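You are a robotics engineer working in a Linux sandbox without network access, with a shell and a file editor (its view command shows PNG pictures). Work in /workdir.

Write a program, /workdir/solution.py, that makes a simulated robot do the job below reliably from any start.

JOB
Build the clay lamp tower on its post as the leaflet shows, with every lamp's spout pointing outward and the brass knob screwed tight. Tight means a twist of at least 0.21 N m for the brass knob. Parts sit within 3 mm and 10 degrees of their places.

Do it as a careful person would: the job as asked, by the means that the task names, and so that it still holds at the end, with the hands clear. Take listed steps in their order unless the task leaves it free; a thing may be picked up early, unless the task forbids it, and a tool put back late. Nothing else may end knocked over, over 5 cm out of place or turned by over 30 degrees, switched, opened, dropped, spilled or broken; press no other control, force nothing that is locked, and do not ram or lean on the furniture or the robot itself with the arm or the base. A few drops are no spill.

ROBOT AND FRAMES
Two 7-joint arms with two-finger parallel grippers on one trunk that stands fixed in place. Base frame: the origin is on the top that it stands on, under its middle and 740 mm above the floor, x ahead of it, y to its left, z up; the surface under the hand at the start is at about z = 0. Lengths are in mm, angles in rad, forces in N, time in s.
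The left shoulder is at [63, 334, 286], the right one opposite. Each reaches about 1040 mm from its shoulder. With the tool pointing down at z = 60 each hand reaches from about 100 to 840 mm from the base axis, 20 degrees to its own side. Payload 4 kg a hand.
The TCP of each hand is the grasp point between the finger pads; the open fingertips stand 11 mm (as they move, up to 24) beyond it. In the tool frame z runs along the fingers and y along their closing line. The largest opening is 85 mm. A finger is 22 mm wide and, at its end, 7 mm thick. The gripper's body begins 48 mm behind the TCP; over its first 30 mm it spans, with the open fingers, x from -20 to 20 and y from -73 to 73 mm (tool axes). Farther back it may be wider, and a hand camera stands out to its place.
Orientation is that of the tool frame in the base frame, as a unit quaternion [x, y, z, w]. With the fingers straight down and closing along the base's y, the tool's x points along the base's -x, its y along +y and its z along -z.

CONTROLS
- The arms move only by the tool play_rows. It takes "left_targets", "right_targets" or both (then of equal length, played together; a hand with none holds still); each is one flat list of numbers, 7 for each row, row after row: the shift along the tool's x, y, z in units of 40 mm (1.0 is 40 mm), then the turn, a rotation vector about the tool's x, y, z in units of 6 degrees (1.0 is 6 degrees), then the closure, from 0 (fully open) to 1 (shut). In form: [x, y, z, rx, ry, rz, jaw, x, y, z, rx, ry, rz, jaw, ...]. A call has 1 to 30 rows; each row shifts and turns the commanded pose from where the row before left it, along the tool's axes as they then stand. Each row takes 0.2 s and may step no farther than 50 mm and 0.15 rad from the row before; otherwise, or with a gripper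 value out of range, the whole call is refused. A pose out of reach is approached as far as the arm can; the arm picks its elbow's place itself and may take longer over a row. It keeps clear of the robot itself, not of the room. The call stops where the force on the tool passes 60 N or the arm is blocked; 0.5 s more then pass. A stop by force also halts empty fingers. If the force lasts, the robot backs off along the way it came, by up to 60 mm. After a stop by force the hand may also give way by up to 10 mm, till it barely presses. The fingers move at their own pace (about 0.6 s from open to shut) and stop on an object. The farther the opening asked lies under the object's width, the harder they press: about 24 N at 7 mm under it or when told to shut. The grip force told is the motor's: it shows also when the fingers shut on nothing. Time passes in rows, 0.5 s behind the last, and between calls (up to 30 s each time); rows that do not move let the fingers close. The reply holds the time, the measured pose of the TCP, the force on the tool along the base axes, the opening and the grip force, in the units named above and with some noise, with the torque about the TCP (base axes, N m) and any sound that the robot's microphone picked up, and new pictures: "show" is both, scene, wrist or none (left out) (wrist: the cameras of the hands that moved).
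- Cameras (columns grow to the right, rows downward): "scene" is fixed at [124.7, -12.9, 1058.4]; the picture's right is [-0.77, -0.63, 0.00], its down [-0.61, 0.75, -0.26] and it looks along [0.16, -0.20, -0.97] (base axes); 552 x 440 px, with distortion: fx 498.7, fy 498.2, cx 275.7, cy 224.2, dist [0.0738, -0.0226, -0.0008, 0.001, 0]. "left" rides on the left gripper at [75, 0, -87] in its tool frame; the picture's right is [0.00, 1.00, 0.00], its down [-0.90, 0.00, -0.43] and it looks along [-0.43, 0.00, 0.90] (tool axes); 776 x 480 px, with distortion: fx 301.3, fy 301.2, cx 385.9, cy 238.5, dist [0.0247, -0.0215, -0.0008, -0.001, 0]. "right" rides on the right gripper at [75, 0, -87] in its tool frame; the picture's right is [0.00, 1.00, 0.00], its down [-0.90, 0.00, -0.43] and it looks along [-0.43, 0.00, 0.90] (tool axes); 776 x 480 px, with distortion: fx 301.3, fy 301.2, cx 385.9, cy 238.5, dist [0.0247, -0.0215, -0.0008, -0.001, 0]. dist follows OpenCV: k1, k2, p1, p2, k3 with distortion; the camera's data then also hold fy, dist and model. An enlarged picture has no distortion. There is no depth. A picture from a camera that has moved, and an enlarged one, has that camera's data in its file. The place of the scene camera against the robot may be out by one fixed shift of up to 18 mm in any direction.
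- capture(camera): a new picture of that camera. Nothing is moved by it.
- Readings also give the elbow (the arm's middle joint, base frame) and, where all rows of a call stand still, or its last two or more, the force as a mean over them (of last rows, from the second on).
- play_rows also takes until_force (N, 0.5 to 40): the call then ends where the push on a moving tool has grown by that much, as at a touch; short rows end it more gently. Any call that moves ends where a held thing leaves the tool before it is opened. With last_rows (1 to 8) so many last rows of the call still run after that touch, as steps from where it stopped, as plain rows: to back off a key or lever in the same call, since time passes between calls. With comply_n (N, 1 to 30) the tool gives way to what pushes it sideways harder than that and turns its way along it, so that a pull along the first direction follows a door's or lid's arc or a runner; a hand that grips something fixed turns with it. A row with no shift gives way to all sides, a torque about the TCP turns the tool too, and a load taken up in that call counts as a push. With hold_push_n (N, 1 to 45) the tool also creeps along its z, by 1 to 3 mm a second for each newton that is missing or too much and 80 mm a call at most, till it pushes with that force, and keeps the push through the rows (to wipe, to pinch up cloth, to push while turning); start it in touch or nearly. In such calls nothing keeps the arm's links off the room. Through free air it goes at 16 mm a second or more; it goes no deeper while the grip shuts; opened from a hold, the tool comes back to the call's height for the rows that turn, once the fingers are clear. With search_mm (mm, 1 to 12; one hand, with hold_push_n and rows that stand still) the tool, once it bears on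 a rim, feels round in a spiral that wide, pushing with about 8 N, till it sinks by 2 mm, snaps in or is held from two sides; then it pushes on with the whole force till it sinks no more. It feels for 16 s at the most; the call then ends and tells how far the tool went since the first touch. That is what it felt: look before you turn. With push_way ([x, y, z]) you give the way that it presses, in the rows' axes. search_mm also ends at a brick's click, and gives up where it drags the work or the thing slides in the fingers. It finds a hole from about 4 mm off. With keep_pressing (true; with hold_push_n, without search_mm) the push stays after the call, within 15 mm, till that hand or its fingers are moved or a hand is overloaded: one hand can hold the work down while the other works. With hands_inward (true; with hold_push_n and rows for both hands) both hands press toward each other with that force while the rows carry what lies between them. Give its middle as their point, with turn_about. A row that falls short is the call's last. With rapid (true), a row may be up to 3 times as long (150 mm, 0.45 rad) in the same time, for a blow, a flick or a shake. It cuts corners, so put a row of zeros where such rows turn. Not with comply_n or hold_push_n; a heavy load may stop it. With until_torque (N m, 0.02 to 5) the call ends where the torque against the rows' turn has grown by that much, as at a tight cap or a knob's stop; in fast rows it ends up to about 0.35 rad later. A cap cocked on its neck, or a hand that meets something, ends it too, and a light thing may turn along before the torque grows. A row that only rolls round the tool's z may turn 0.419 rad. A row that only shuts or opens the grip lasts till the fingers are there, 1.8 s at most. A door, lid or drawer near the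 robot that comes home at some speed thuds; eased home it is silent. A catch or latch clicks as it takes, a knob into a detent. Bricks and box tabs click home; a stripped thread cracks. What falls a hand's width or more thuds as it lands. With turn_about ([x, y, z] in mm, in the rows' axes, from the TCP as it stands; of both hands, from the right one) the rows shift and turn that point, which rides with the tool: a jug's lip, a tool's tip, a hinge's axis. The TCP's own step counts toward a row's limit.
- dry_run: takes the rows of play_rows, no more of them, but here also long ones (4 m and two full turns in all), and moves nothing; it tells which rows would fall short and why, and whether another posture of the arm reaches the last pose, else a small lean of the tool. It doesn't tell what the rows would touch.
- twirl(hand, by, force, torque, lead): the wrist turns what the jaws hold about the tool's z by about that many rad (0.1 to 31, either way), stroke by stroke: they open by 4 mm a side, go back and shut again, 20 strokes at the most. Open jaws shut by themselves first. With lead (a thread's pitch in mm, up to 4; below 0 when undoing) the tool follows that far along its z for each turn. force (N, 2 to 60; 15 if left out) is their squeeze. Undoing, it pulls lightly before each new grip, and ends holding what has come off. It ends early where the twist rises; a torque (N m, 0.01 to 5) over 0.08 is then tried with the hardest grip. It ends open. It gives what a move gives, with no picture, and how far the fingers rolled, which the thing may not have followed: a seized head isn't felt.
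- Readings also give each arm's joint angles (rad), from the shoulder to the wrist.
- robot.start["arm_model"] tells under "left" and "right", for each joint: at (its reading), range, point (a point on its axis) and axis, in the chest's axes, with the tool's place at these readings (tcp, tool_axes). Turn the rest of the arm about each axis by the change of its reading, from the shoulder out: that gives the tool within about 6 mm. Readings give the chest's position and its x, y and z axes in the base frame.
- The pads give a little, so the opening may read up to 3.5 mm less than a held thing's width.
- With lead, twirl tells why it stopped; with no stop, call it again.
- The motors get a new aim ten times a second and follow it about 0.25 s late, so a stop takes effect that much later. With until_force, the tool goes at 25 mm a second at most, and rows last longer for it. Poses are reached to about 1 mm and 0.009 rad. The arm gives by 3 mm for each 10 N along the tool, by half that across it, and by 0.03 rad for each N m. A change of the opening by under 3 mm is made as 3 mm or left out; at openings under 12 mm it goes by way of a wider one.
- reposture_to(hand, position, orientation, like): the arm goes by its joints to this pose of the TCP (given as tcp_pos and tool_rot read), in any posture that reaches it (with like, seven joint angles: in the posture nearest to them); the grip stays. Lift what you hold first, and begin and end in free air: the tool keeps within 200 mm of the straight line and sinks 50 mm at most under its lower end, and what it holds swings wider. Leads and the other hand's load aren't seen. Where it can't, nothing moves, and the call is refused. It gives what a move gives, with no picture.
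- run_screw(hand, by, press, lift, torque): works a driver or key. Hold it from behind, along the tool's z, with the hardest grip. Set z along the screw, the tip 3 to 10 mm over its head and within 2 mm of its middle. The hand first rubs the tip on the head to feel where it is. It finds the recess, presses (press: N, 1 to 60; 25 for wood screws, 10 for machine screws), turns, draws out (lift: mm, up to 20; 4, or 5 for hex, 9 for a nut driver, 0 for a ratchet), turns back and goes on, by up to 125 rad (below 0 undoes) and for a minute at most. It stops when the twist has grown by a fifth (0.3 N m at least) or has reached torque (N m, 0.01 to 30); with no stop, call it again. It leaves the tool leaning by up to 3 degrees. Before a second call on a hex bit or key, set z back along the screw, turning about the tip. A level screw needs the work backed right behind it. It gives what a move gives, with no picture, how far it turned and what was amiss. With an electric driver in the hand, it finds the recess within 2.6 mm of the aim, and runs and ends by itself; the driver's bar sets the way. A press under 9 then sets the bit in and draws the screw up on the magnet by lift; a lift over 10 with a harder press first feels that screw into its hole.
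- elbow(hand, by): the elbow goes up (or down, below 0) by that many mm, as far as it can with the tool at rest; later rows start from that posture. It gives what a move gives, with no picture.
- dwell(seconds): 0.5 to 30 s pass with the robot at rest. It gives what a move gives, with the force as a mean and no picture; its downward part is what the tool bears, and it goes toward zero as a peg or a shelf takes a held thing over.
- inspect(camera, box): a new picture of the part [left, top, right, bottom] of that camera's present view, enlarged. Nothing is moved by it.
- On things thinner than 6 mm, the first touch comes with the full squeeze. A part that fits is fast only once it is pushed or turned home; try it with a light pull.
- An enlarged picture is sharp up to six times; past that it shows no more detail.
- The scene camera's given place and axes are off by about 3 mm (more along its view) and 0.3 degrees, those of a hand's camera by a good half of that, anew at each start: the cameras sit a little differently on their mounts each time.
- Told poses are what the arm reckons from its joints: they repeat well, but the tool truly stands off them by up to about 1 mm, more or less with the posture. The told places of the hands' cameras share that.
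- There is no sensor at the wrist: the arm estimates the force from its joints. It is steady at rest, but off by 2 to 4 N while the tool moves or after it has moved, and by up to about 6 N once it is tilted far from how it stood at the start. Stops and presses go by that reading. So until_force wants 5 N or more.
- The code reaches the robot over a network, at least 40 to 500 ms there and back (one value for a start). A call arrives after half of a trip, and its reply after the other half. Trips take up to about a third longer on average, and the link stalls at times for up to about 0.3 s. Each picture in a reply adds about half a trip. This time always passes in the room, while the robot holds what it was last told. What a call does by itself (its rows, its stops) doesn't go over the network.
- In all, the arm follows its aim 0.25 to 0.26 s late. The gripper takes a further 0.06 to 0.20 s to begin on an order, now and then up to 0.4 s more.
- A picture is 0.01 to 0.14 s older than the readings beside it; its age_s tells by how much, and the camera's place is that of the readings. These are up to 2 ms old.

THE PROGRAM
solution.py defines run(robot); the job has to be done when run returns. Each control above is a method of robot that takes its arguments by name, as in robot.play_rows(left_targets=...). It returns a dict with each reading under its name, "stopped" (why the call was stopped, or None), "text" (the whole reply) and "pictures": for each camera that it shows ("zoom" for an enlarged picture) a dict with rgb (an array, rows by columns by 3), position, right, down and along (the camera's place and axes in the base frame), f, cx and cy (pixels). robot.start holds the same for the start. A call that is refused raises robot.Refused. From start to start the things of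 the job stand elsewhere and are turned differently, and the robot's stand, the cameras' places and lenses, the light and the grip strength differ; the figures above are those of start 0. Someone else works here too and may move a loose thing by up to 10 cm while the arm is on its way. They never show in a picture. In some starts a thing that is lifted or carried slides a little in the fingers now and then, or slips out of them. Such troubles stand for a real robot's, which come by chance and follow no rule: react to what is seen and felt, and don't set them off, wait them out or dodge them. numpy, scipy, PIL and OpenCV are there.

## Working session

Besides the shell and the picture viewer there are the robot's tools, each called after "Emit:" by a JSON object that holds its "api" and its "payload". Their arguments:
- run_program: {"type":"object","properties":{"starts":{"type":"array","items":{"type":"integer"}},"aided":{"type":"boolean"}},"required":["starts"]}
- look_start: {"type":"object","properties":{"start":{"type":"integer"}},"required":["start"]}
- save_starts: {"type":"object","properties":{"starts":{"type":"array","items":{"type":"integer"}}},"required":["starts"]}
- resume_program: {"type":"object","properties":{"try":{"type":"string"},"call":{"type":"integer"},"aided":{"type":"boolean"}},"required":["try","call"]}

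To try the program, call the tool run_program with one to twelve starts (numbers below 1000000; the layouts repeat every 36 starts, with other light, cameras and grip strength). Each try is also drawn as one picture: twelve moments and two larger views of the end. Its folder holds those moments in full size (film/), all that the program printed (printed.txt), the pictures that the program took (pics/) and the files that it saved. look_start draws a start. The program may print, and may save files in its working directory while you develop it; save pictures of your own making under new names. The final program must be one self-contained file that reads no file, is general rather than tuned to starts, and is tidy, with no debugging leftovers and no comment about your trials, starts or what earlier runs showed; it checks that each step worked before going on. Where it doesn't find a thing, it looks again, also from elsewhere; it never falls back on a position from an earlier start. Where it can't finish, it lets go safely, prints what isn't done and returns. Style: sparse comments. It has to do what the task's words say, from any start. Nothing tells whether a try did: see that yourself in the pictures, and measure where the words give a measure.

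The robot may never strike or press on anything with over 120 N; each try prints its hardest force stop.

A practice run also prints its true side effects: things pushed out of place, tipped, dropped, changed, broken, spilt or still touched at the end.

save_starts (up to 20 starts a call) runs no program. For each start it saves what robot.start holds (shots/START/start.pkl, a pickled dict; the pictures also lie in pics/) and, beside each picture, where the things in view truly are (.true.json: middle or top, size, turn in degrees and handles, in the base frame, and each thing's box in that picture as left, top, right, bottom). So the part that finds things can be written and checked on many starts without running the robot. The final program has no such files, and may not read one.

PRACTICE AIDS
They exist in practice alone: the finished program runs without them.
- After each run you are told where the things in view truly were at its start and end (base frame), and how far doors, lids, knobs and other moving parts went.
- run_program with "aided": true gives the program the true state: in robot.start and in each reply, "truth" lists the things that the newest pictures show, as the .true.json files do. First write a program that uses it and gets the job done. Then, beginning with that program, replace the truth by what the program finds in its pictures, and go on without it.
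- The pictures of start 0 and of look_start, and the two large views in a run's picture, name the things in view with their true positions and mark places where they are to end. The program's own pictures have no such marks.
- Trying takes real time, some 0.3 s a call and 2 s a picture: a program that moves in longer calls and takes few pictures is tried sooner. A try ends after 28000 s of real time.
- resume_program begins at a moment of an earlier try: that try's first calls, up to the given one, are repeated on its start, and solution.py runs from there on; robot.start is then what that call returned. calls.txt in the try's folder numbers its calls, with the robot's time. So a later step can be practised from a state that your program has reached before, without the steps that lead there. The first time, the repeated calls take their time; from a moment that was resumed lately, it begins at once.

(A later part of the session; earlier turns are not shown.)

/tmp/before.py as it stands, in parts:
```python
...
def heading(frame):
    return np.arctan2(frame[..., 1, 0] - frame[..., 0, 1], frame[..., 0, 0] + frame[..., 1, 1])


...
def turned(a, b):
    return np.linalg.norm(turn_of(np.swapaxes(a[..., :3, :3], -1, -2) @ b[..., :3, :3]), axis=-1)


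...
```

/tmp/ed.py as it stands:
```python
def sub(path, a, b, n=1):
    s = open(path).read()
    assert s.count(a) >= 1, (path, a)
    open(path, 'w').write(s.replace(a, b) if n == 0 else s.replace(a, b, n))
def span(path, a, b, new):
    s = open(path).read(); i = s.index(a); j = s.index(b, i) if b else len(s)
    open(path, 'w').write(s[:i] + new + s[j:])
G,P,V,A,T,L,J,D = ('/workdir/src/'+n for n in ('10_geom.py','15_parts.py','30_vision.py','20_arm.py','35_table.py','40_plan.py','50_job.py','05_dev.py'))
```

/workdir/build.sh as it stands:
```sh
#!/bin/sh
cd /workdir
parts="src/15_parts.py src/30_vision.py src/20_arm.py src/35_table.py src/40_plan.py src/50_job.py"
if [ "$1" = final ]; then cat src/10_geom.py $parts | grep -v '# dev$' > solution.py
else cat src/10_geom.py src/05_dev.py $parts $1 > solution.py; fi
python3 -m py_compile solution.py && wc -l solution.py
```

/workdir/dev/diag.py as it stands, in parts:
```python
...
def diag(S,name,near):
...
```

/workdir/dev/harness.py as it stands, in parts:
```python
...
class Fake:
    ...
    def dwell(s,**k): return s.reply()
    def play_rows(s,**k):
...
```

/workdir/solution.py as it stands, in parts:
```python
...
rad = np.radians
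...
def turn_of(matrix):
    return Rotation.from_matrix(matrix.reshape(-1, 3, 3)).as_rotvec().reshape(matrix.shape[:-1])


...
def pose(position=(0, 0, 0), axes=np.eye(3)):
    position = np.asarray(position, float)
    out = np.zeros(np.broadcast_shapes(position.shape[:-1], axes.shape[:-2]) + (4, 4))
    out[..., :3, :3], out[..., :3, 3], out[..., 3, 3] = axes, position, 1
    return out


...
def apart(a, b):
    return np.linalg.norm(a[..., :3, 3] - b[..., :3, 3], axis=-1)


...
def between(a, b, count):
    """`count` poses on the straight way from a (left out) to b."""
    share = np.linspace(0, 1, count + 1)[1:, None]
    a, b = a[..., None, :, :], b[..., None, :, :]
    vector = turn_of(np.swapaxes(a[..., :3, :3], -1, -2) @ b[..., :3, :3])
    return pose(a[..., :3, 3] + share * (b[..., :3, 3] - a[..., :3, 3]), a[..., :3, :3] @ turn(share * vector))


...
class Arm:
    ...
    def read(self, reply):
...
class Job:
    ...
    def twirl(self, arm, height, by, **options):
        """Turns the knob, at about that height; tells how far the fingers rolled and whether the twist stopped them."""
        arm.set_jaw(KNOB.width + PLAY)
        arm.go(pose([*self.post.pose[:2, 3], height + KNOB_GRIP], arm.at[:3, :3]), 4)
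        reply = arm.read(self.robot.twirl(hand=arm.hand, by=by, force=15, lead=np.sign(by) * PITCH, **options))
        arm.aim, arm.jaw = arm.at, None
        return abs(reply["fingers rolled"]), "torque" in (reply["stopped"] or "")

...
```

View /workdir/runs/031_start157/film.png

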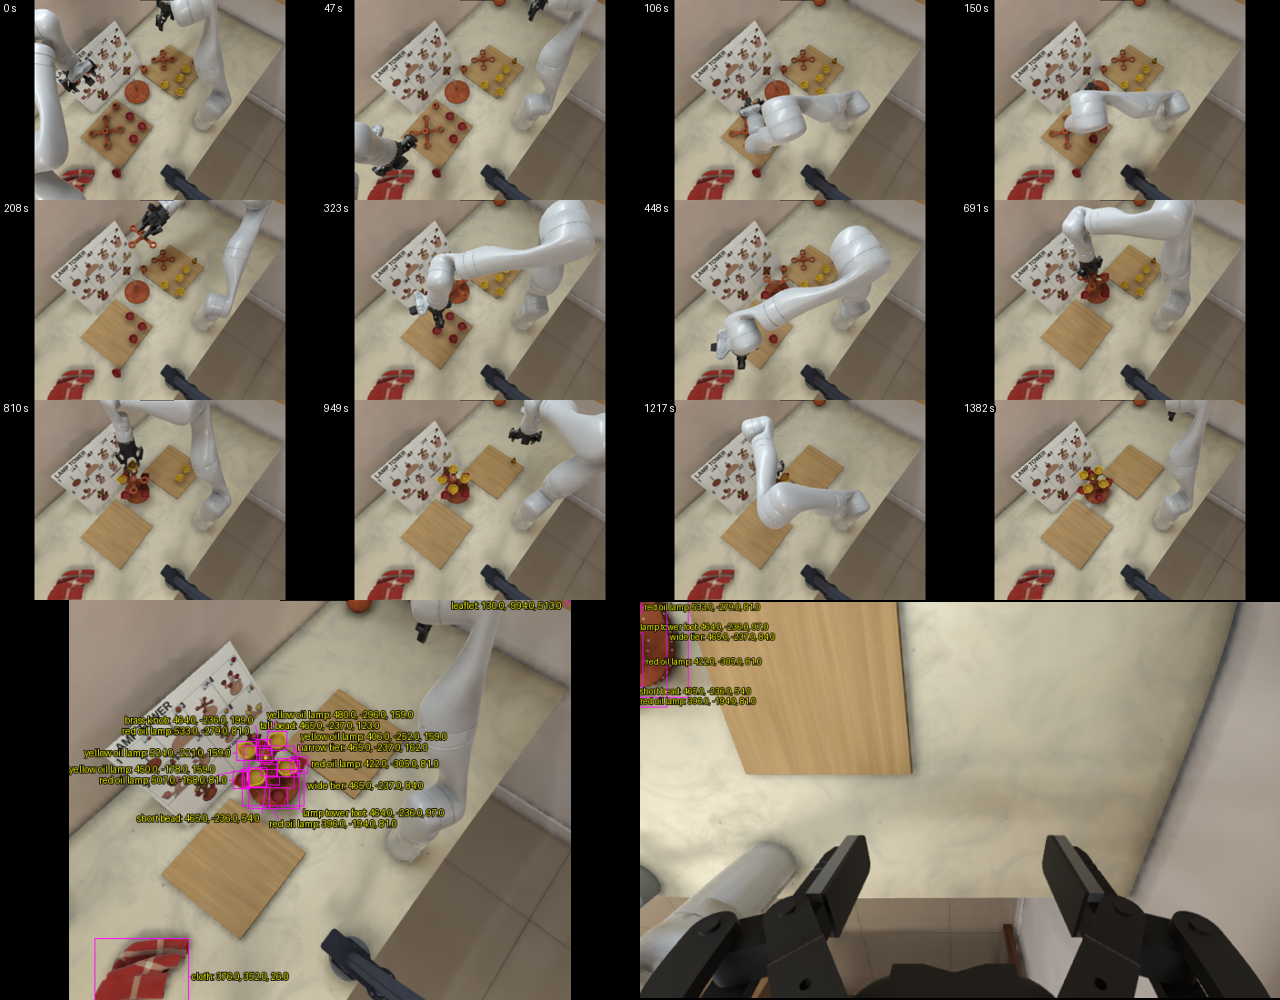

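```bash
cd /workdir && cp solution.py final_031.py && cat > dev/p_twist.py <<'E'

def run(robot):
    def truth(tag):
        r = robot.capture(camera="scene")
        r2 = robot.capture(camera="right")
        t = {x["name"]: x for x in (r.get("truth") or []) + (r2.get("truth") or [])} if isinstance(r.get("truth"), list) else r.get("truth")
        print(tag, r["time"], [(k, v) for k, v in t.items() if "foot" in k or "knob" in k or "narrow tier" == k] if isinstance(t, dict) else t)
    s = robot.start
    hand = min(("left", "right"), key=lambda h: s[f"{h}_tcp_pos"][2])
    rd = lambda r: pose(r[f"{hand}_tcp_pos"], Rotation.from_quat(r[f"{hand}_tool_rot"]).as_matrix())
    at = rd(s); xy, z0 = at[:2, 3].copy(), at[2, 3]
    print(hand, at[:3, 3]); truth("before")
    height = 183.0
    def go(at, goal):
        n = max(2, int(apart(at, goal) / 4) + 2)
        path = np.concatenate([at[None], between(at, goal, n)])
        st = np.linalg.inv(path[:-1]) @ path[1:]
        rows = np.column_stack([st[:, :3, 3] / 40, turn_of(st[:, :3, :3]) / rad(6), np.full(len(st), 1 - 44 / 85)])
        return robot.play_rows(**{f"{hand}_targets": rows.ravel().tolist()})
    for i in range(8):
        r = robot.twirl(hand=hand, by=31, force=15, lead=1.0, torque=0.32)
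        print(i, r["text"][:1200]); truth("after %d" % i)
        rolled = abs(r["fingers rolled"]); stopped = "torque" in (r["stopped"] or "")
        height = max(height - rolled / (2 * np.pi), 178 - 0)
        if stopped and rolled < 1: break
        r = robot.play_rows(**{f"{hand}_targets": [0, 0, 0, 0, 0, 0, 1 - 44 / 85]})
        at = rd(r); go(at, pose([*xy, z0 - 183 + height], at[:3, :3]))
E
./build.sh dev/p_twist.py; python3 - <<'E'
import json,glob
f=sorted(glob.glob('/workdir/shots/0/*.true.json')+glob.glob('/workdir/shots/0/pics/*.true.json'))
print(f[:2]); print(open(f[0]).read()[:600])
E
grep -n "truth" src/05_dev.py | head -5
```

```text
1862 solution.py
['/workdir/shots/0/pics/000_left.true.json', '/workdir/shots/0/pics/000_right.true.json']
{"time_s": 0.0, "things": [{"name": "lamp tower foot", "centre": [398.0, -190.0, 97.0], "size": [150.0, 150.0, 193.0], "yaw": -90.0, "tilt": 0, "foot_top_z": [0.0, 193.0], "box": [163, -73, 353, 105]}, {"name": "short bead", "centre": [454.0, -75.0, 26.0], "size": [40.0, 40.0, 28.0], "yaw": -5.0, "tilt": 0, "foot_top_z": [12.0, 40.0], "box": [371, 62, 410, 107]}, {"name": "wide tier", "centre": [433.0, 95.0, 28.0], "size": [192.0, 192.0, 32.0], "yaw": -45.0, "tilt": 0, "foot_top_z": [12.0, 44.0], "box": [473, -25, 638, 136]}, {"name": "red oil lamp", "centre": [232.0, -76.0, 13.0], "size": [48
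3:_state = {"time": 0.0, "truth": {}, "n": 0, "t0": time.time()}
12:        if r.get("truth") and r.get("pictures"): _state["truth"] = r["truth"]; _state.setdefault("all", []).extend(r["truth"])
23:def _err(thing, truth):
25:    c = [t for t in truth if t["name"] == _names.get(k.name, k.name)]
45:    note("  ", what, thing.kind.name, "m%.2f n%d" % (misfit, seen), _err(thing, _state["truth"])[0], "#%d" % _state["n"])
```

```bash
cd /workdir && python3 - <<'E'
s=open('dev/p_twist.py').read()
a=s.index('        r = robot.capture(camera="scene")'); b=s.index('    s = robot.start')
s=s[:a]+'''        r = robot.capture(camera="scene")
        r2 = robot.capture(camera="right")
        t = {x["name"]: x for x in list(r.get("truth") or []) + list(r2.get("truth") or [])}
        print(tag, r["time"], [v for k, v in t.items() if "foot" in k or "knob" in k or "narrow tier" == k])
'''+s[b:]
open('dev/p_twist.py','w').write(s)
E
./build.sh dev/p_twist.py; grep -n "self.stack - KNOB.height" src/50_job.py; python3 -c "print(40+28+32+46+32-42)"; sed -n 1,22p src/05_dev.py
```

```text
1862 solution.py
501:        knob, home = self.table.all(KNOB)[0], self.stack - KNOB.height
136
import time, pickle, sys, os
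_log = open("log.txt", "w", buffering=1)
_state = {"time": 0.0, "truth": {}, "n": 0, "t0": time.time()}
np.set_printoptions(precision=1, suppress=True, linewidth=200)
_names = {'foot': 'lamp tower foot', 'red lamp': 'red oil lamp', 'yellow lamp': 'yellow oil lamp'}
def note(*a):
    print("%5.0f" % _state["time"], *a, file=_log)
class _Watch:
    def __init__(s, robot): s._r, s.start, s.Refused = robot, robot.start, robot.Refused; s._see(robot.start)
    def _see(s, r):
        _state["time"] = r.get("time", _state["time"])
        if r.get("truth") and r.get("pictures"): _state["truth"] = r["truth"]; _state.setdefault("all", []).extend(r["truth"])
    def __getattr__(s, name):
        def call(**kw):
            r = getattr(s._r, name)(**kw); _state["n"] += 1; s._see(r); return r
        return call
def watch(robot): return _Watch(robot)
def _mid(kind, P):
    c = kind.middle[0] + ([4, 0, 0] if 'lamp' in kind.name else 0)
    if 'tier' in kind.name: c = np.array([0, 0, 16.0])
    if kind.name == 'foot': c = np.array([0, 0, 96.5])
    return P[:3, :3] @ c + P[:3, 3]
```

Emit:
{"api": "resume_program", "payload": {"try": "031_start157", "call": 708, "aided": true}}

```text
start 157: the program crashed; ended at 1090 s after 2 calls; force stops 0; side effects: none; picture: runs/032_start157/film.png
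truly, at the start (base frame, mm): lamp tower foot middle [464.0, -238.0, 97.0], turned 86.0 degrees; short bead middle [492.0, -90.0, 26.0], turned -87.0 degrees; wide tier middle [430.0, 47.0, 28.0], turned -42.0 degrees; red oil lamp middle [294.0, -96.0, 25.0], turned -72.0 degrees; red oil lamp middle [285.0, -14.0, 25.0], turned -107.0 degrees; red oil lamp middle [239.0, 156.0, 16.0], turned -72.0 degrees; red oil lamp middle [384.0, -95.0, 25.0], turned -97.0 degrees; tall bead middle [524.0, -371.0, 35.0], turned -177.0 degrees; narrow tier middle [481.0, -507.0, 28.0], turned -3.0 degrees; yellow oil lamp middle [261.0, -389.0, 25.0], turned 114.0 degrees; yellow oil lamp middle [317.0, -464.0, 25.0], turned 2.0 degrees; yellow oil lamp middle [326.0, -533.0, 25.0], turned 98.0 degrees; yellow oil lamp middle [359.0, -369.0, 25.0], turned 5.0 degrees; brass knob middle [320.0, -626.0, 27.0], turned -73.0 degrees; narrow tier board middle [388.0, -490.0, 6.0], turned -90.0 degrees; leaflet middle [663.0, -191.0, 133.0], turned -89.0 degrees
truly, at the end (base frame, mm): lamp tower foot middle [464.0, -238.0, 97.0], turned 86.0 degrees; short bead middle [465.0, -237.0, 54.0], turned -116.0 degrees; wide tier middle [465.0, -238.0, 84.0], turned -94.0 degrees; red oil lamp middle [471.0, -158.0, 82.0], turned -180.0 degrees; red oil lamp middle [545.0, -244.0, 82.0], turned 85.0 degrees; red oil lamp middle [385.0, -232.0, 82.0], turned -91.0 degrees; red oil lamp middle [459.0, -317.0, 82.0], turned -5.0 degrees; tall bead middle [465.0, -238.0, 123.0], turned -178.0 degrees; narrow tier middle [465.0, -238.0, 162.0], turned -3.0 degrees; yellow oil lamp middle [510.0, -197.0, 160.0], turned 131.0 degrees; yellow oil lamp middle [419.0, -278.0, 160.0],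 turned -47.0 degrees; yellow oil lamp middle [424.0, -193.0, 160.0], turned -140.0 degrees; yellow oil lamp middle [505.0, -284.0, 160.0], turned 43.0 degrees; brass knob middle [464.0, -238.0, 205.0], turned -119.0 degrees; leaflet middle [663.0, -191.0, 133.0], turned -89.0 degrees; wide tier board middle [387.0, 10.0, 6.0], turned -87.0 degrees
right [ 464.8 -237.3  212.7]
Traceback (most recent call last):
  File "solution.py", line 1847, in run
    print(hand, at[:3, 3]); truth("before")
                            ~~~~~^^^^^^^^^^
  File "solution.py", line 1842, in truth
    print(tag, r["time"], [v for k, v in t.items() if "foot" in k or "knob" in k or "narrow tier" == k])
               ~^^^^^^^^
KeyError: 'time'
```

```bash
cd /workdir && sed -i 's/print(tag, r\["time"\], /print(tag, /' dev/p_twist.py && ./build.sh dev/p_twist.py
```

```text
1862 solution.py
```

Emit:
{"api": "resume_program", "payload": {"try": "031_start157", "call": 708, "aided": true}}

```text
start 157: the program ran to its end; ended at 1296 s after 20 calls; force stops 0; side effects: none; picture: runs/033_start157/film.png
truly, at the start (base frame, mm): lamp tower foot middle [464.0, -238.0, 97.0], turned 86.0 degrees; short bead middle [492.0, -90.0, 26.0], turned -87.0 degrees; wide tier middle [430.0, 47.0, 28.0], turned -42.0 degrees; red oil lamp middle [294.0, -96.0, 25.0], turned -72.0 degrees; red oil lamp middle [285.0, -14.0, 25.0], turned -107.0 degrees; red oil lamp middle [239.0, 156.0, 16.0], turned -72.0 degrees; red oil lamp middle [384.0, -95.0, 25.0], turned -97.0 degrees; tall bead middle [524.0, -371.0, 35.0], turned -177.0 degrees; narrow tier middle [481.0, -507.0, 28.0], turned -3.0 degrees; yellow oil lamp middle [261.0, -389.0, 25.0], turned 114.0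 degrees; yellow oil lamp middle [317.0, -464.0, 25.0], turned 2.0 degrees; yellow oil lamp middle [326.0, -533.0, 25.0], turned 98.0 degrees; yellow oil lamp middle [359.0, -369.0, 25.0], turned 5.0 degrees; brass knob middle [320.0, -626.0, 27.0], turned -73.0 degrees; narrow tier board middle [388.0, -490.0, 6.0], turned -90.0 degrees; leaflet middle [663.0, -191.0, 133.0], turned -89.0 degrees
truly, at the end (base frame, mm): lamp tower foot middle [464.0, -237.0, 97.0], turned 83.0 degrees; short bead middle [465.0, -236.0, 54.0], turned -120.0 degrees; wide tier middle [464.0, -237.0, 84.0], turned -98.0 degrees; red oil lamp middle [475.0, -158.0, 81.0], turned 177.0 degrees; red oil lamp middle [544.0, -248.0, 81.0], turned 82.0 degrees; red oil lamp middle [385.0, -227.0, 81.0], turned -94.0 degrees; red oil lamp middle [454.0, -316.0, 81.0], turned -8.0 degrees; tall bead middle [465.0, -237.0, 123.0], turned 179.0 degrees; narrow tier middle [464.0, -237.0, 162.0], turned -7.0 degrees; yellow oil lamp middle [512.0, -199.0, 159.0], turned 128.0 degrees; yellow oil lamp middle [417.0, -275.0, 159.0], turned -50.0 degrees; yellow oil lamp middle [427.0, -190.0, 159.0], turned -143.0 degrees; yellow oil lamp middle [502.0, -285.0, 159.0], turned 39.0 degrees; brass knob middle [464.0, -237.0, 199.0], turned -146.0 degrees; leaflet middle [663.0, -191.0, 133.0], turned -89.0 degrees; wide tier board middle [387.0, 10.0, 6.0], turned -87.0 degrees
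 [-0.58, 0.43, -0.4]
left_torque: [0.06, -0.29, -0.01]
left_opening: 85.3
left_finger_force: 0.1
left_joint angles: [-0.574, 0.033, 0.066, 1.768, -0.003, 1.339, 0.642]
left_elbow: [69.1, 341.8, 705.9]
right_tcp_pos: [464.8, -237.8, 207.8]
right_tool_rot: [-0.292, 0.956, 0.0, 0.004]
right_wrist_force: [-1.0, -0.4, -0.3]
right_mean force: [-1.08, -0.29, -0.26]
right_torque: [0.19, 0.07, -0.16]
right_opening: 44.4
right_finger_force: 0.0
right_joint angles: [0.969, 0.517, 1.105, 1.796, -0.511, 1.141, -2.244]
right_elbow: [188.0, -160.0, 649.0]
chest position: [-0.1, 0.1, 286.0]
chest axes: [[1.0, 0.0, 0.0], [0.0, 1.0, 0.0], [0.0, 0.0, 1.0]]
fingers rolled: 8.762
strokes: 5
stopped: the twist at the wrist rose to the torque asked for
after 2 [{'name': 'lamp tower foot', 'centre': [464.0, -238.0, 97.0], 'size': [150.0, 150.0, 193.0], 'yaw': 86.0, 'tilt': 0, 'foot_top_z': [0.0, 193.0]}, {'name': 'narrow tier', 'centre': [465.0, -238.0, 162.0], 'size': [121.0, 121.0, 32.0], 'yaw': -4.0, 'tilt': 0, 'foot_top_z': [146.0, 178.0]}, {'name': 'brass knob', 'centre': [464.0, -238.0, 199.0], 'size': [30.0, 30.0, 42.0], 'yaw': -132.0, 'tilt': 0, 'foot_top_z': [178.0, 220.0]}]
3 time: 1294.8
left_tcp_pos: [319.0, 520.0, 324.8]
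left_tool_rot: [1.0, 0.0, 0.001, 0.0]
left_wrist_force: [-0.6, 0.4, -0.5]
left_mean force: [-0.64, 0.51, -0.49]
left_torque: [0.03, -0.28, -0.03]
left_opening: 85.3
left_finger_force: 0.1
left_joint angles: [-0.574, 0.033, 0.066, 1.768, -0.003, 1.339, 0.642]
left_elbow: [69.1, 341.8, 705.9]
right_tcp_pos: [465.1, -237.2, 207.3]
right_tool_rot: [-0.175, 0.985, 0.002, 0.003]
right_wrist_force: [-1.2, 0.6, -0.7]
right_mean force: [-1.13, 0.68, -0.67]
right_torque: [-0.1, -0.26, 0.05]
right_opening: 44.4
right_finger_force: 0.1
right_joint angles: [0.993, 0.545, 1.162, 1.794, -0.552, 1.168, -2.447]
right_elbow: [190.2, -148.1, 642.9]
chest position: [-0.1, 0.1, 286.0]
chest axes: [[1.0, 0.0, 0.0], [0.0, 1.0, 0.0], [0.0, 0.0, 1.0]]
fingers rolled: 0.175
strokes: 2
stopped: the twist at the wrist rose to the torque asked for
after 3 [{'name': 'lamp tower foot', 'centre': [464.0, -237.0, 97.0], 'size': [150.0, 150.0, 193.0], 'yaw': 83.0, 'tilt': 0, 'foot_top_z': [0.0, 193.0]}, {'name': 'narrow tier', 'centre': [464.0, -237.0, 162.0], 'size': [121.0, 121.0, 32.0], 'yaw': -7.0, 'tilt': 0, 'foot_top_z': [146.0, 178.0]}, {'name': 'brass knob', 'centre': [464.0, -237.0, 199.0], 'size': [30.0, 30.0, 42.0], 'yaw': -146.0, 'tilt': 0, 'foot_top_z': [178.0, 220.0]}]
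```

```bash
cd /workdir && cat dev/e3.py | sed -n 25,60p; ls dev; grep -l "strokes" runs/*/printed.txt | head; grep -E "^(fingers rolled|strokes|stopped|after|before)" runs/033_start157/printed.txt | cut -c1-420; grep -h "twirl" runs/030_start*/log.txt | cut -c1-150 | head -24
```

```text
    x.move('right',H,toolR(D(90),D(60)))
    p,R=x.pose('right'); x.zoom('knob_c','left',p+R[:,2]*15,22)
    x.move('right',H,toolR(D(90)))
    H[2]=193+25+6
    x.move('right',H)
    for i in range(5): x.move('right',H+[0.3*(i+1),0,0])
    for i in range(5): x.move('right',H+[0.3*(4-i),0,0])
    x.move('left',[F[0],F[1]+160,235],toolR(D(90),D(-64.5)))
    x.zoom('k0','left',[F[0],F[1],200],28)
    r=x.move('right',H-[0,0,14],step=2,until_force=6); print(r['text'])
    x.zoom('k1','left',[F[0],F[1],200],28)
    for i in range(6):
        r=x.up(robot.twirl(hand='right',by=31,force=15,torque=0.3,lead=1.0)); print(r['text'][:1500])
        x.zoom('k%d'%(i+2),'left',[F[0],F[1],200],28)
        if r['stopped']: break
around.py
cmp_examine.py
cmp_survey.py
col.py
data.py
diag.py
e1.py
e2.py
e3.py
e4.py
errs.py
harness.py
kin_test.py
lib.py
mc.py
mkstate.py
mkstate8.py
mon.sh
moves.py
noise.py
ov.py
p_twist.py
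restore.py
resurvey.py
rim.py
slide.py
sumup.py
tips.py
tips2.py
viz.py
vt1.py
vt2.py
vt3.py
vt4.py
vt5.py
vt6.py
whole.py
xlib.py
runs/007_start3/printed.txt
runs/033_start157/printed.txt
before [{'name': 'lamp tower foot', 'centre': [464.0, -238.0, 97.0], 'size': [150.0, 150.0, 193.0], 'yaw': 86.0, 'tilt': 0, 'foot_top_z': [0.0, 193.0]}, {'name': 'narrow tier', 'centre': [465.0, -238.0, 162.0], 'size': [121.0, 121.0, 32.0], 'yaw': -3.0, 'tilt': 0, 'foot_top_z': [146.0, 178.0]}, {'name': 'brass knob', 'centre': [464.0, -238.0, 205.0], 'size': [30.0, 30.0, 42.0], 'yaw': -119.0, 'tilt': 0, 'foot_top_z':
fingers rolled: 16.232
strokes: 6
after 0 [{'name': 'lamp tower foot', 'centre': [464.0, -238.0, 97.0], 'size': [150.0, 150.0, 193.0], 'yaw': 86.0, 'tilt': 0, 'foot_top_z': [0.0, 193.0]}, {'name': 'narrow tier', 'centre': [465.0, -238.0, 162.0], 'size': [121.0, 121.0, 32.0], 'yaw': -3.0, 'tilt': 0, 'foot_top_z': [146.0, 178.0]}, {'name': 'brass knob', 'centre': [464.0, -238.0, 202.0], 'size': [30.0, 30.0, 42.0], 'yaw': 31.0, 'tilt': 0, 'foot_top_z': 
fingers rolled: 12.566
strokes: 5
after 1 [{'name': 'lamp tower foot', 'centre': [464.0, -237.0, 97.0], 'size': [150.0, 150.0, 193.0], 'yaw': 86.0, 'tilt': 0, 'foot_top_z': [0.0, 193.0]}, {'name': 'narrow tier', 'centre': [465.0, -238.0, 162.0], 'size': [121.0, 121.0, 32.0], 'yaw': -3.0, 'tilt': 0, 'foot_top_z': [146.0, 178.0]}, {'name': 'brass knob', 'centre': [464.0, -237.0, 200.0], 'size': [30.0, 30.0, 42.0], 'yaw': 32.0, 'tilt': 0, 'foot_top_z': 
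fingers rolled: 8.762
strokes: 5
stopped: the twist at the wrist rose to the torque asked for
after 2 [{'name': 'lamp tower foot', 'centre': [464.0, -238.0, 97.0], 'size': [150.0, 150.0, 193.0], 'yaw': 86.0, 'tilt': 0, 'foot_top_z': [0.0, 193.0]}, {'name': 'narrow tier', 'centre': [465.0, -238.0, 162.0], 'size': [121.0, 121.0, 32.0], 'yaw': -4.0, 'tilt': 0, 'foot_top_z': [146.0, 178.0]}, {'name': 'brass knob', 'centre': [464.0, -238.0, 199.0], 'size': [30.0, 30.0, 42.0], 'yaw': -132.0, 'tilt': 0, 'foot_top_z'
fingers rolled: 0.175
strokes: 2
stopped: the twist at the wrist rose to the torque asked for
after 3 [{'name': 'lamp tower foot', 'centre': [464.0, -237.0, 97.0], 'size': [150.0, 150.0, 193.0], 'yaw': 83.0, 'tilt': 0, 'foot_top_z': [0.0, 193.0]}, {'name': 'narrow tier', 'centre': [464.0, -237.0, 162.0], 'size': [121.0, 121.0, 32.0], 'yaw': -7.0, 'tilt': 0, 'foot_top_z': [146.0, 178.0]}, {'name': 'brass knob', 'centre': [464.0, -237.0, 199.0], 'size': [30.0, 30.0, 42.0], 'yaw': -146.0, 'tilt': 0, 'foot_top_z'
 1177    twirl None [  1.3  -0.4 208. ] 44.8 [ 0.1  1.  -0.1] 15.533
 1243    twirl None [  0.8  -0.  205.1] 44.8 [1.2 1.6 0. ] 13.788
 1299    twirl the twist at the wrist rose to the torque asked for [  0.9  -0.8 203.7] 45.1 [2.5 1.7 0.7] 8.57
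 1313    twirl the twist at the wrist rose to the torque asked for [  0.9  -0.3 204.6] 44.0 [ 1.2  0.5 -0.2] 0.017
 1177    twirl None [ -0.4  -0.6 208.6] 44.4 [-1.7 -2.2  0.1] 15.533
 1252    twirl None [ -0.3  -0.2 206.9] 44.4 [-0.5 -0.9  1.5] 15.882
 1303    twirl the twist at the wrist rose to the torque asked for [ -0.9  -1.  205. ] 44.4 [-0.9 -1.4  1.5] 6.493
 1317    twirl the twist at the wrist rose to the torque asked for [  0.1  -0.4 205.7] 44.4 [-1.7 -0.1 -0.8] 0.017
 1131    twirl None [  1.4   0.4 209.9] 44.8 [0.3 2.  0.1] 15.359
 1197    twirl None [  1.  -0. 206.] 44.4 [2.1 1.5 1.1] 13.614
 1253    twirl the twist at the wrist rose to the torque asked for [  0.9   0.3 205.4] 44.4 [1.4 1.1 1.4] 8.744
 1268    twirl the twist at the wrist rose to the torque asked for [  0.7  -0.4 206.4] 44.4 [1.4 1.7 0.4] 0.017
 1001    twirl None [ -0.4   0.8 212.2] 44.0 [ 0.4 -0.7  0.9] 16.755
 1075    twirl None [ -0.    1.1 208.1] 44.0 [-0.6  0.2 -0.1] 15.708
 1116    twirl the twist at the wrist rose to the torque asked for [  1.9   0.4 207.9] 43.5 [-0.2  0.2 -0.2] 5.445
 1129    twirl the twist at the wrist rose to the torque asked for [  0.2   1.  208.7] 44.3 [-0.2  0.7 -1. ] 0.017
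  859    twirl None [ -0.2   0.4 211.3] 44.9 [-0.8  1.6 -0.3] 16.581
  922    twirl None [ -0.8   0.4 209.8] 44.9 [-0.2  1.5 -0.2] 12.566
  978    twirl the twist at the wrist rose to the torque asked for [ -0.4   0.7 209.1] 45.2 [-0.9  0.2  0.1] 8.744
  991    twirl the twist at the wrist rose to the torque asked for [ -0.6   0.3 209.1] 44.5 [-1.2  1.3  0. ] 0.017
 1094    twirl None [ -1.3  -1.5 209.9] 44.0 [1.1 1.1 1.3] 15.184
 1168    twirl None [ -1.   -1.5 208.3] 44.0 [ 1.1  0.6 -0.3] 15.882
 1221    twirl the twist at the wrist rose to the torque asked for [ -0.5  -0.9 207.5] 44.4 [0.9 0.2 1.8] 6.946
 1235    twirl the twist at the wrist rose to the torque asked for [  0.5   0.2 207.5] 44.4 [0.5 1.2 1.9] 0.0
```

```bash
cd /workdir && cat > dev/p_tw2.py <<'E'

class Probe:
    def __init__(s, robot):
        s.robot = robot; st = robot.start
        s.hand = min(("left", "right"), key=lambda h: st[f"{h}_tcp_pos"][2]); s.r = st
        s.xy, s.z0, s.height = s.at()[:2, 3].copy(), s.at()[2, 3], 183.0
    def at(s): return pose(s.r[f"{s.hand}_tcp_pos"], Rotation.from_quat(s.r[f"{s.hand}_tool_rot"]).as_matrix())
    def truth(s):
        t = {x["name"]: x for x in s.robot.capture(camera=s.hand).get("truth") or []}
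        g = lambda n, k: t[n][k] if n in t else None
        return "foot %s %s tier %s knob %s z %s" % (g("lamp tower foot", "yaw"), g("lamp tower foot", "centre"), g("narrow tier", "yaw"), g("brass knob", "yaw"), g("brass knob", "foot_top_z"))
    def rows(s, rows, **k):
        s.r = s.robot.play_rows(**{f"{s.hand}_targets": np.ravel(rows).tolist()}, **k); return s.r
    def recentre(s):
        s.rows([0, 0, 0, 0, 0, 0, 1 - 44 / 85]); at = s.at(); goal = pose([*s.xy, s.z0 - 183 + s.height], at[:3, :3])
        path = np.concatenate([at[None], between(at, goal, 3)]); st = np.linalg.inv(path[:-1]) @ path[1:]
        s.rows(np.column_stack([st[:, :3, 3] / 40, turn_of(st[:, :3, :3]) / rad(6), np.full(len(st), 1 - 44 / 85)]))
    def twirl(s, by, **k):
        s.r = s.robot.twirl(hand=s.hand, by=by, force=15, lead=np.sign(by), **k); rolled = abs(s.r["fingers rolled"])
        s.height = float(np.clip(s.height - np.sign(by) * rolled / 2 / np.pi, 178, 183))
        print("twirl", by, k, "rolled %.2f" % rolled, s.r.get("strokes"), s.r["stopped"], s.truth()); s.recentre(); return rolled
    def twist(s, n=16):
        v = []
        for _ in range(n):
            s.r = s.robot.dwell(seconds=0.5); v.append(s.r[f"{s.hand}_torque"][2])
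        return "%.3f +- %.3f" % (np.mean(v), np.std(v) / np.sqrt(n)), s.r[f"{s.hand}_mean force"]

def run(robot):
    p = Probe(robot)
    left = 36.4
    while left > 0.2: left -= p.twirl(min(left, 31))
    print("open", p.twist())
    p.rows([0, 0, 0, 0, 0, 0, 1]); print("shut", p.twist(), p.r[f"{p.hand}_finger_force"], p.r[f"{p.hand}_joint angles"][6])
    for i in range(24):
        p.rows([[0, 0, 0, 0, 0, 1 / 3 if i < 8 else 1 / 6, 1]] * 4)
        print(i, "hand %.1f" % np.degrees(heading(p.at() @ np.diag([1, -1, -1, 1]))), p.twist(), p.truth())
E
./build.sh dev/p_tw2.py
```

```text
1871 solution.py
```

Emit:
{"api": "resume_program", "payload": {"try": "031_start157", "call": 708, "aided": true}}

```text
start 157: the program ran to its end; ended at 1944 s after 477 calls; force stops 0; side effects: tower knob is still touched; picture: runs/034_start157/film.png
truly, at the start (base frame, mm): lamp tower foot middle [464.0, -238.0, 97.0], turned 86.0 degrees; short bead middle [492.0, -90.0, 26.0], turned -87.0 degrees; wide tier middle [430.0, 47.0, 28.0], turned -42.0 degrees; red oil lamp middle [294.0, -96.0, 25.0], turned -72.0 degrees; red oil lamp middle [285.0, -14.0, 25.0], turned -107.0 degrees; red oil lamp middle [239.0, 156.0, 16.0], turned -72.0 degrees; red oil lamp middle [384.0, -95.0, 25.0], turned -97.0 degrees; tall bead middle [524.0, -371.0, 35.0], turned -177.0 degrees; narrow tier middle [481.0, -507.0, 28.0], turned -3.0 degrees; yellow oil lamp middle [261.0, -389.0, 25.0], turned 114.0 degrees; yellow oil lamp middle [317.0, -464.0, 25.0], turned 2.0 degrees; yellow oil lamp middle [326.0, -533.0, 25.0], turned 98.0 degrees; yellow oil lamp middle [359.0, -369.0, 25.0], turned 5.0 degrees; brass knob middle [320.0, -626.0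, 27.0], turned -73.0 degrees; narrow tier board middle [388.0, -490.0, 6.0], turned -90.0 degrees; leaflet middle [663.0, -191.0, 133.0], turned -89.0 degrees
truly, at the end (base frame, mm): lamp tower foot middle [465.0, -239.0, 97.0], turned 71.0 degrees; wide tier middle [465.0, -239.0, 84.0], turned -109.0 degrees; red oil lamp middle [491.0, -164.0, 81.0], turned 165.0 degrees; red oil lamp middle [390.0, -213.0, 81.0], turned -105.0 degrees; red oil lamp middle [439.0, -315.0, 81.0], turned -19.0 degrees; tall bead middle [466.0, -239.0, 123.0], turned 167.0 degrees; narrow tier middle [465.0, -239.0, 162.0], turned -19.0 degrees; yellow oil lamp middle [520.0, -212.0, 159.0], turned 116.0 degrees; yellow oil lamp middle [410.0, -266.0, 159.0], turned -62.0 degrees; yellow oil lamp middle [438.0, -185.0, 159.0], turned -155.0 degrees; yellow oil lamp middle [492.0, -294.0, 159.0], turned 27.0 degrees; brass knob middle [465.0, -239.0, 199.0], turned -156.0 degrees; leaflet middle [663.0, -191.0, 133.0], turned -89.0 degrees; wide tier board middle [387.0, 10.0, 6.0], turned -87.0 degrees; narrow tier board middle [388.0, -490.0, 6.0], turned -90.0 degrees; cloth middle [376.0, 352.0, 26.0], its own corners [[373.0, 353.0, 1.0], [333.0, 445.0, 10.0], [325.0, 302.0, 16.0], [321.0, 249.0, 1.0]], 20% lying open
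.006', [-0.75, 0.9, -0.26]) foot 86.0 [464.0, -237.0, 97.0] tier -3.0 knob -84.0 z [178.0, 220.0]
5 hand -153.2 ('-0.007 +- 0.008', [0.15, 0.37, 1.22]) foot 86.0 [464.0, -237.0, 97.0] tier -4.0 knob -91.0 z [178.0, 220.0]
6 hand -161.4 ('0.017 +- 0.008', [0.25, 0.41, -0.27]) foot 86.0 [464.0, -237.0, 97.0] tier -4.0 knob -99.0 z [178.0, 220.0]
7 hand -169.3 ('0.121 +- 0.007', [0.09, 0.27, 0.03]) foot 86.0 [464.0, -237.0, 97.0] tier -4.0 knob -108.0 z [178.0, 220.0]
8 hand -173.2 ('0.022 +- 0.008', [-0.06, -0.06, -2.65]) foot 86.0 [464.0, -237.0, 97.0] tier -4.0 knob -111.0 z [178.0, 220.0]
9 hand -177.1 ('-0.092 +- 0.008', [-1.12, 0.15, -0.95]) foot 86.0 [464.0, -237.0, 97.0] tier -4.0 knob -115.0 z [178.0, 220.0]
10 hand 178.6 ('-0.017 +- 0.011', [-1.01, 0.35, -1.82]) foot 86.0 [464.0, -237.0, 97.0] tier -4.0 knob -120.0 z [178.0, 220.0]
11 hand 175.0 ('-0.046 +- 0.013', [-0.51, 1.71, -4.92]) foot 86.0 [464.0, -237.0, 97.0] tier -4.0 knob -123.0 z [178.0, 220.0]
12 hand 171.2 ('-0.217 +- 0.023', [-0.45, 1.29, -4.1]) foot 86.0 [464.0, -237.0, 97.0] tier -4.0 knob -126.0 z [178.0, 220.0]
13 hand 167.3 ('-0.051 +- 0.024', [-0.16, 1.04, 0.13]) foot 85.0 [464.0, -237.0, 97.0] tier -4.0 knob -130.0 z [178.0, 220.0]
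14 hand 163.3 ('-0.003 +- 0.021', [-0.13, 1.69, 0.33]) foot 85.0 [464.0, -237.0, 97.0] tier -5.0 knob -132.0 z [178.0, 220.0]
15 hand 158.8 ('-0.036 +- 0.016', [-2.76, 2.15, 0.07]) foot 85.0 [464.0, -237.0, 97.0] tier -5.0 knob -133.0 z [178.0, 220.0]
16 hand 154.8 ('-0.067 +- 0.017', [-1.43, -0.55, -0.52]) foot 85.0 [464.0, -237.0, 97.0] tier -5.0 knob -132.0 z [178.0, 220.0]
17 hand 151.0 ('-0.112 +- 0.015', [-1.07, -0.22, -1.18]) foot 84.0 [465.0, -237.0, 97.0] tier -6.0 knob -134.0 z [178.0, 220.0]
18 hand 147.3 ('-0.189 +- 0.011', [-1.5, -0.02, -1.31]) foot 81.0 [465.0, -237.0, 97.0] tier -8.0 knob -138.0 z [178.0, 220.0]
19 hand 142.8 ('-0.046 +- 0.007', [-3.1, 1.75, -0.64]) foot 79.0 [465.0, -237.0, 97.0] tier -11.0 knob -142.0 z [178.0, 220.0]
20 hand 139.0 ('0.043 +- 0.008', [-4.15, -0.6, -1.95]) foot 76.0 [464.0, -237.0, 97.0] tier -14.0 knob -145.0 z [178.0, 220.0]
21 hand 135.0 ('0.092 +- 0.008', [-0.09, 0.67, -1.79]) foot 73.0 [465.0, -237.0, 97.0] tier -17.0 knob -149.0 z [178.0, 220.0]
22 hand 131.1 ('-0.014 +- 0.021', [-1.13, -0.82, -1.25]) foot 73.0 [465.0, -237.0, 97.0] tier -17.0 knob -153.0 z [178.0, 220.0]
23 hand 127.3 ('-0.170 +- 0.004', [3.1, 0.64, 1.12]) foot 71.0 [465.0, -239.0, 97.0] tier -19.0 knob -156.0 z [178.0, 220.0]
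```

```bash
cd /workdir && cat runs/034_start157/printed.txt | cut -c1-200 | head -20
```

```text
twirl 31 {} rolled 16.23 6 None foot 86.0 [464.0, -238.0, 97.0] tier -3.0 knob 31.0 z [181.0, 223.0]
twirl 20.168 {} rolled 12.57 5 None foot 86.0 [464.0, -238.0, 97.0] tier -3.0 knob 32.0 z [179.0, 221.0]
twirl 7.6019999999999985 {} rolled 7.61 4 None foot 86.0 [464.0, -238.0, 97.0] tier -3.0 knob -44.0 z [178.0, 220.0]
open ('-0.026 +- 0.002', [-2.05, 0.93, -0.51])
shut ('0.011 +- 0.002', [-0.23, -0.81, -0.63]) 44.9 -1.7
0 hand -113.4 ('-0.020 +- 0.006', [-0.29, 0.28, -1.64]) foot 86.0 [464.0, -237.0, 97.0] tier -3.0 knob -52.0 z [178.0, 220.0]
1 hand -121.4 ('-0.048 +- 0.006', [-0.03, -0.28, -0.4]) foot 86.0 [464.0, -237.0, 97.0] tier -3.0 knob -60.0 z [178.0, 220.0]
2 hand -129.3 ('0.053 +- 0.005', [-0.67, -0.24, 0.29]) foot 86.0 [464.0, -237.0, 97.0] tier -3.0 knob -68.0 z [178.0, 220.0]
3 hand -137.4 ('-0.008 +- 0.003', [-2.08, -0.49, 0.62]) foot 86.0 [464.0, -237.0, 97.0] tier -3.0 knob -76.0 z [178.0, 220.0]
4 hand -145.4 ('-0.017 +- 0.006', [-0.75, 0.9, -0.26]) foot 86.0 [464.0, -237.0, 97.0] tier -3.0 knob -84.0 z [178.0, 220.0]
5 hand -153.2 ('-0.007 +- 0.008', [0.15, 0.37, 1.22]) foot 86.0 [464.0, -237.0, 97.0] tier -4.0 knob -91.0 z [178.0, 220.0]
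6 hand -161.4 ('0.017 +- 0.008', [0.25, 0.41, -0.27]) foot 86.0 [464.0, -237.0, 97.0] tier -4.0 knob -99.0 z [178.0, 220.0]
7 hand -169.3 ('0.121 +- 0.007', [0.09, 0.27, 0.03]) foot 86.0 [464.0, -237.0, 97.0] tier -4.0 knob -108.0 z [178.0, 220.0]
8 hand -173.2 ('0.022 +- 0.008', [-0.06, -0.06, -2.65]) foot 86.0 [464.0, -237.0, 97.0] tier -4.0 knob -111.0 z [178.0, 220.0]
9 hand -177.1 ('-0.092 +- 0.008', [-1.12, 0.15, -0.95]) foot 86.0 [464.0, -237.0, 97.0] tier -4.0 knob -115.0 z [178.0, 220.0]
10 hand 178.6 ('-0.017 +- 0.011', [-1.01, 0.35, -1.82]) foot 86.0 [464.0, -237.0, 97.0] tier -4.0 knob -120.0 z [178.0, 220.0]
11 hand 175.0 ('-0.046 +- 0.013', [-0.51, 1.71, -4.92]) foot 86.0 [464.0, -237.0, 97.0] tier -4.0 knob -123.0 z [178.0, 220.0]
12 hand 171.2 ('-0.217 +- 0.023', [-0.45, 1.29, -4.1]) foot 86.0 [464.0, -237.0, 97.0] tier -4.0 knob -126.0 z [178.0, 220.0]
13 hand 167.3 ('-0.051 +- 0.024', [-0.16, 1.04, 0.13]) foot 85.0 [464.0, -237.0, 97.0] tier -4.0 knob -130.0 z [178.0, 220.0]
14 hand 163.3 ('-0.003 +- 0.021', [-0.13, 1.69, 0.33]) foot 85.0 [464.0, -237.0, 97.0] tier -5.0 knob -132.0 z [178.0, 220.0]
```

```bash
cd /workdir && python3 - <<'E'
s=open('dev/p_tw2.py').read()
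s=s[:s.index('def run(robot)')]
open('dev/probe_base.py','w').write(s)
open('dev/p_tw3.py','w').write(s+'''
def run(robot):
    p = Probe(robot)
    left = 34.5
    while left > 0.2: left -= p.twirl(min(left, 31))
    def regrip():
        p.recentre()
        back = (p.r[f"{p.hand}_joint angles"][6] + 1.6)
        n = int(abs(back) / 0.14) + 1
        p.rows([[0, 0, 0, 0, 0, -back / n / rad(6), 1 - 44 / 85]] * min(n, 30))
        p.rows([0, 0, 0, 0, 0, 0, 1])
    def series(tag, n, rows, **k):
        v = []
        for i in range(n):
            a = p.at(); r = p.rows(rows, **k)
            v.append((r[f"{p.hand}_torque"][2], np.degrees(turned(a, p.at())), bool(r["stopped"]), r[f"{p.hand}_wrist_force"][2]))
        v = np.array(v, float)
        print(tag, "torque %.3f sd %.3f" % (v[:, 0].mean(), v[:, 0].std()), "turned", v[:, 1].round(), "stops", v[:, 2].mean(), "fz %.1f" % v[:, 3].mean(), p.truth())
    step = lambda deg, n: [[0, 0, 0, 0, 0, deg / 6, 1]] * n
    regrip(); series("free", 15, step(3, 2))
    regrip()
    for t in (0.1, 0.2, 0.3): series("free until %.2f" % t, 3, step(2, 5), until_torque=t)
    regrip(); series("to seat", 15, step(3, 2))
    regrip(); series("slip", 15, step(3, 2))
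    for t in (0.15, 0.2, 0.25, 0.3, 0.35, 0.4, 0.5):
        v = []
        for i in range(4):
            regrip(); a = p.at(); r = p.rows(step(2, 10), until_torque=t)
            v.append((round(np.degrees(turned(a, p.at()))), bool(r["stopped"])))
        print("slip until", t, v, p.truth())
    p.rows([0, 0, 0, 0, 0, 0, 1 - 44 / 85])
''')
E
./build.sh dev/p_tw3.py
```

```text
1893 solution.py
```

Emit:
{"api": "resume_program", "payload": {"try": "031_start157", "call": 708, "aided": true}}

```text
start 157: the program ran to its end; ended at 1609 s after 236 calls; force stops 0; side effects: none; picture: runs/035_start157/film.png
truly, at the start (base frame, mm): lamp tower foot middle [464.0, -238.0, 97.0], turned 86.0 degrees; short bead middle [492.0, -90.0, 26.0], turned -87.0 degrees; wide tier middle [430.0, 47.0, 28.0], turned -42.0 degrees; red oil lamp middle [294.0, -96.0, 25.0], turned -72.0 degrees; red oil lamp middle [285.0, -14.0, 25.0], turned -107.0 degrees; red oil lamp middle [239.0, 156.0, 16.0], turned -72.0 degrees; red oil lamp middle [384.0, -95.0, 25.0], turned -97.0 degrees; tall bead middle [524.0, -371.0, 35.0], turned -177.0 degrees; narrow tier middle [481.0, -507.0, 28.0], turned -3.0 degrees; yellow oil lamp middle [261.0, -389.0, 25.0], turned 114.0 degrees; yellow oil lamp middle [317.0, -464.0, 25.0], turned 2.0 degrees; yellow oil lamp middle [326.0, -533.0, 25.0], turned 98.0 degrees; yellow oil lamp middle [359.0, -369.0, 25.0], turned 5.0 degrees; brass knob middle [320.0, -626.0, 27.0], turned -73.0 degrees; narrow tier board middle [388.0, -490.0, 6.0], turned -90.0 degrees; leaflet middle [663.0, -191.0, 133.0], turned -89.0 degrees
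truly, at the end (base frame, mm): lamp tower foot middle [460.0, -245.0, 97.0], turned 83.0 degrees; wide tier middle [459.0, -246.0, 84.0], turned -98.0 degrees; red oil lamp middle [470.0, -167.0, 82.0], turned 177.0 degrees; red oil lamp middle [539.0, -257.0, 82.0], turned 82.0 degrees; red oil lamp middle [381.0, -235.0, 82.0], turned -94.0 degrees; red oil lamp middle [449.0, -325.0, 82.0], turned -8.0 degrees; tall bead middle [460.0, -246.0, 123.0], turned 179.0 degrees; narrow tier middle [460.0, -246.0, 162.0], turned -7.0 degrees; yellow oil lamp middle [507.0, -209.0, 160.0], turned 128.0 degrees; yellow oil lamp middle [412.0, -283.0, 160.0], turned -50.0 degrees; yellow oil lamp middle [422.0, -198.0, 160.0], turned -142.0 degrees; yellow oil lamp middle [497.0, -295.0, 160.0], turned 39.0 degrees; brass knob middle [460.0, -245.0, 199.0], turned 51.0 degrees; leaflet middle [663.0, -191.0, 133.0], turned -89.0 degrees; narrow tier board middle [388.0, -490.0, 6.0], turned -90.0 degrees; wide tier board middle [387.0, 10.0, 6.0], turned -87.0 degrees
twirl 31 {} rolled 16.23 6 None foot 86.0 [464.0, -238.0, 97.0] tier -3.0 knob 31.0 z [181.0, 223.0]
twirl 18.268 {} rolled 12.57 5 None foot 86.0 [464.0, -238.0, 97.0] tier -3.0 knob 32.0 z [179.0, 221.0]
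twirl 5.702 {} rolled 5.71 3 None foot 86.0 [464.0, -238.0, 97.0] tier -3.0 knob 65.0 z [178.0, 220.0]
free torque -0.024 sd 0.055 turned [0. 0. 0. 1. 1. 1. 0. 1. 1. 1. 1. 1. 1. 0. 1.] stops 0.0 fz 9.7 foot 84.0 [459.0, -247.0, 102.0] tier -5.0 knob 58.0 z [182.0, 227.0]
free until 0.10 torque -0.190 sd 0.008 turned [0. 0. 0.] stops 0.0 fz 3.4 foot 84.0 [459.0, -245.0, 100.0] tier -6.0 knob 58.0 z [181.0, 225.0]
free until 0.20 torque -0.177 sd 0.005 turned [0. 0. 0.] stops 0.0 fz 3.2 foot 84.0 [459.0, -245.0, 100.0] tier -6.0 knob 58.0 z [181.0, 225.0]
free until 0.30 torque -0.177 sd 0.012 turned [0. 0. 0.] stops 0.0 fz 3.0 foot 84.0 [458.0, -245.0, 100.0] tier -6.0 knob 58.0 z [181.0, 224.0]
to seat torque -0.162 sd 0.017 turned [0. 0. 0. 0. 0. 0. 0. 0. 0. 0. 0. 0. 0. 0. 0.] stops 0.0 fz 19.9 foot 83.0 [459.0, -245.0, 97.0] tier -6.0 knob 53.0 z [179.0, 222.0]
slip torque -0.166 sd 0.015 turned [0. 0. 0. 0. 0. 0. 0. 0. 0. 0. 0. 0. 0. 0. 0.] stops 0.0 fz 1.8 foot 83.0 [460.0, -245.0, 97.0] tier -7.0 knob 52.0 z [178.0, 221.0]
slip until 0.15 [(0, False), (0, False), (0, False), (0, False)] foot 83.0 [460.0, -245.0, 97.0] tier -7.0 knob 52.0 z [178.0, 220.0]
slip until 0.2 [(0, False), (0, False), (0, False), (0, False)] foot 83.0 [460.0, -245.0, 97.0] tier -7.0 knob 52.0 z [178.0, 220.0]
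slip until 0.25 [(0, False), (0, False), (0, False), (0, False)] foot 83.0 [460.0, -245.0, 97.0] tier -7.0 knob 51.0 z [178.0, 220.0]
slip until 0.3 [(0, False), (0, False), (0, False), (0, False)] foot 83.0 [460.0, -245.0, 97.0] tier -7.0 knob 51.0 z [178.0, 220.0]
slip until 0.35 [(0, False), (0, False), (0, False), (0, False)] foot 83.0 [460.0, -245.0, 97.0] tier -7.0 knob 51.0 z [178.0, 220.0]
slip until 0.4 [(0, False), (0, False), (0, False), (0, False)] foot 83.0 [460.0, -245.0, 97.0] tier -7.0 knob 51.0 z [178.0, 220.0]
slip until 0.5 [(0, False), (0, False), (0, False), (0, False)] foot 83.0 [460.0, -245.0, 97.0] tier -7.0 knob 51.0 z [178.0, 220.0]
```

```bash
cd /workdir && python3 - <<'E'
s=open('dev/p_tw3.py').read()
s=s.replace('''back = (p.r[f"{p.hand}_joint angles"][6] + 1.6)''','''back = -(p.r[f"{p.hand}_joint angles"][6] + 0.3)''')
s=s.replace('''        p.rows([0, 0, 0, 0, 0, 0, 1])
    def series''','''        p.recentre(); p.rows([0, 0, 0, 0, 0, 0, 1])
    def series''')
s=s.replace('''v[:, 3].mean(), p.truth())''','''v[:, 3].mean(), p.truth(), p.r[f"{p.hand}_joint angles"][6])''')
open('dev/p_tw3.py','w').write(s)
E
./build.sh dev/p_tw3.py
```

```text
1893 solution.py
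```

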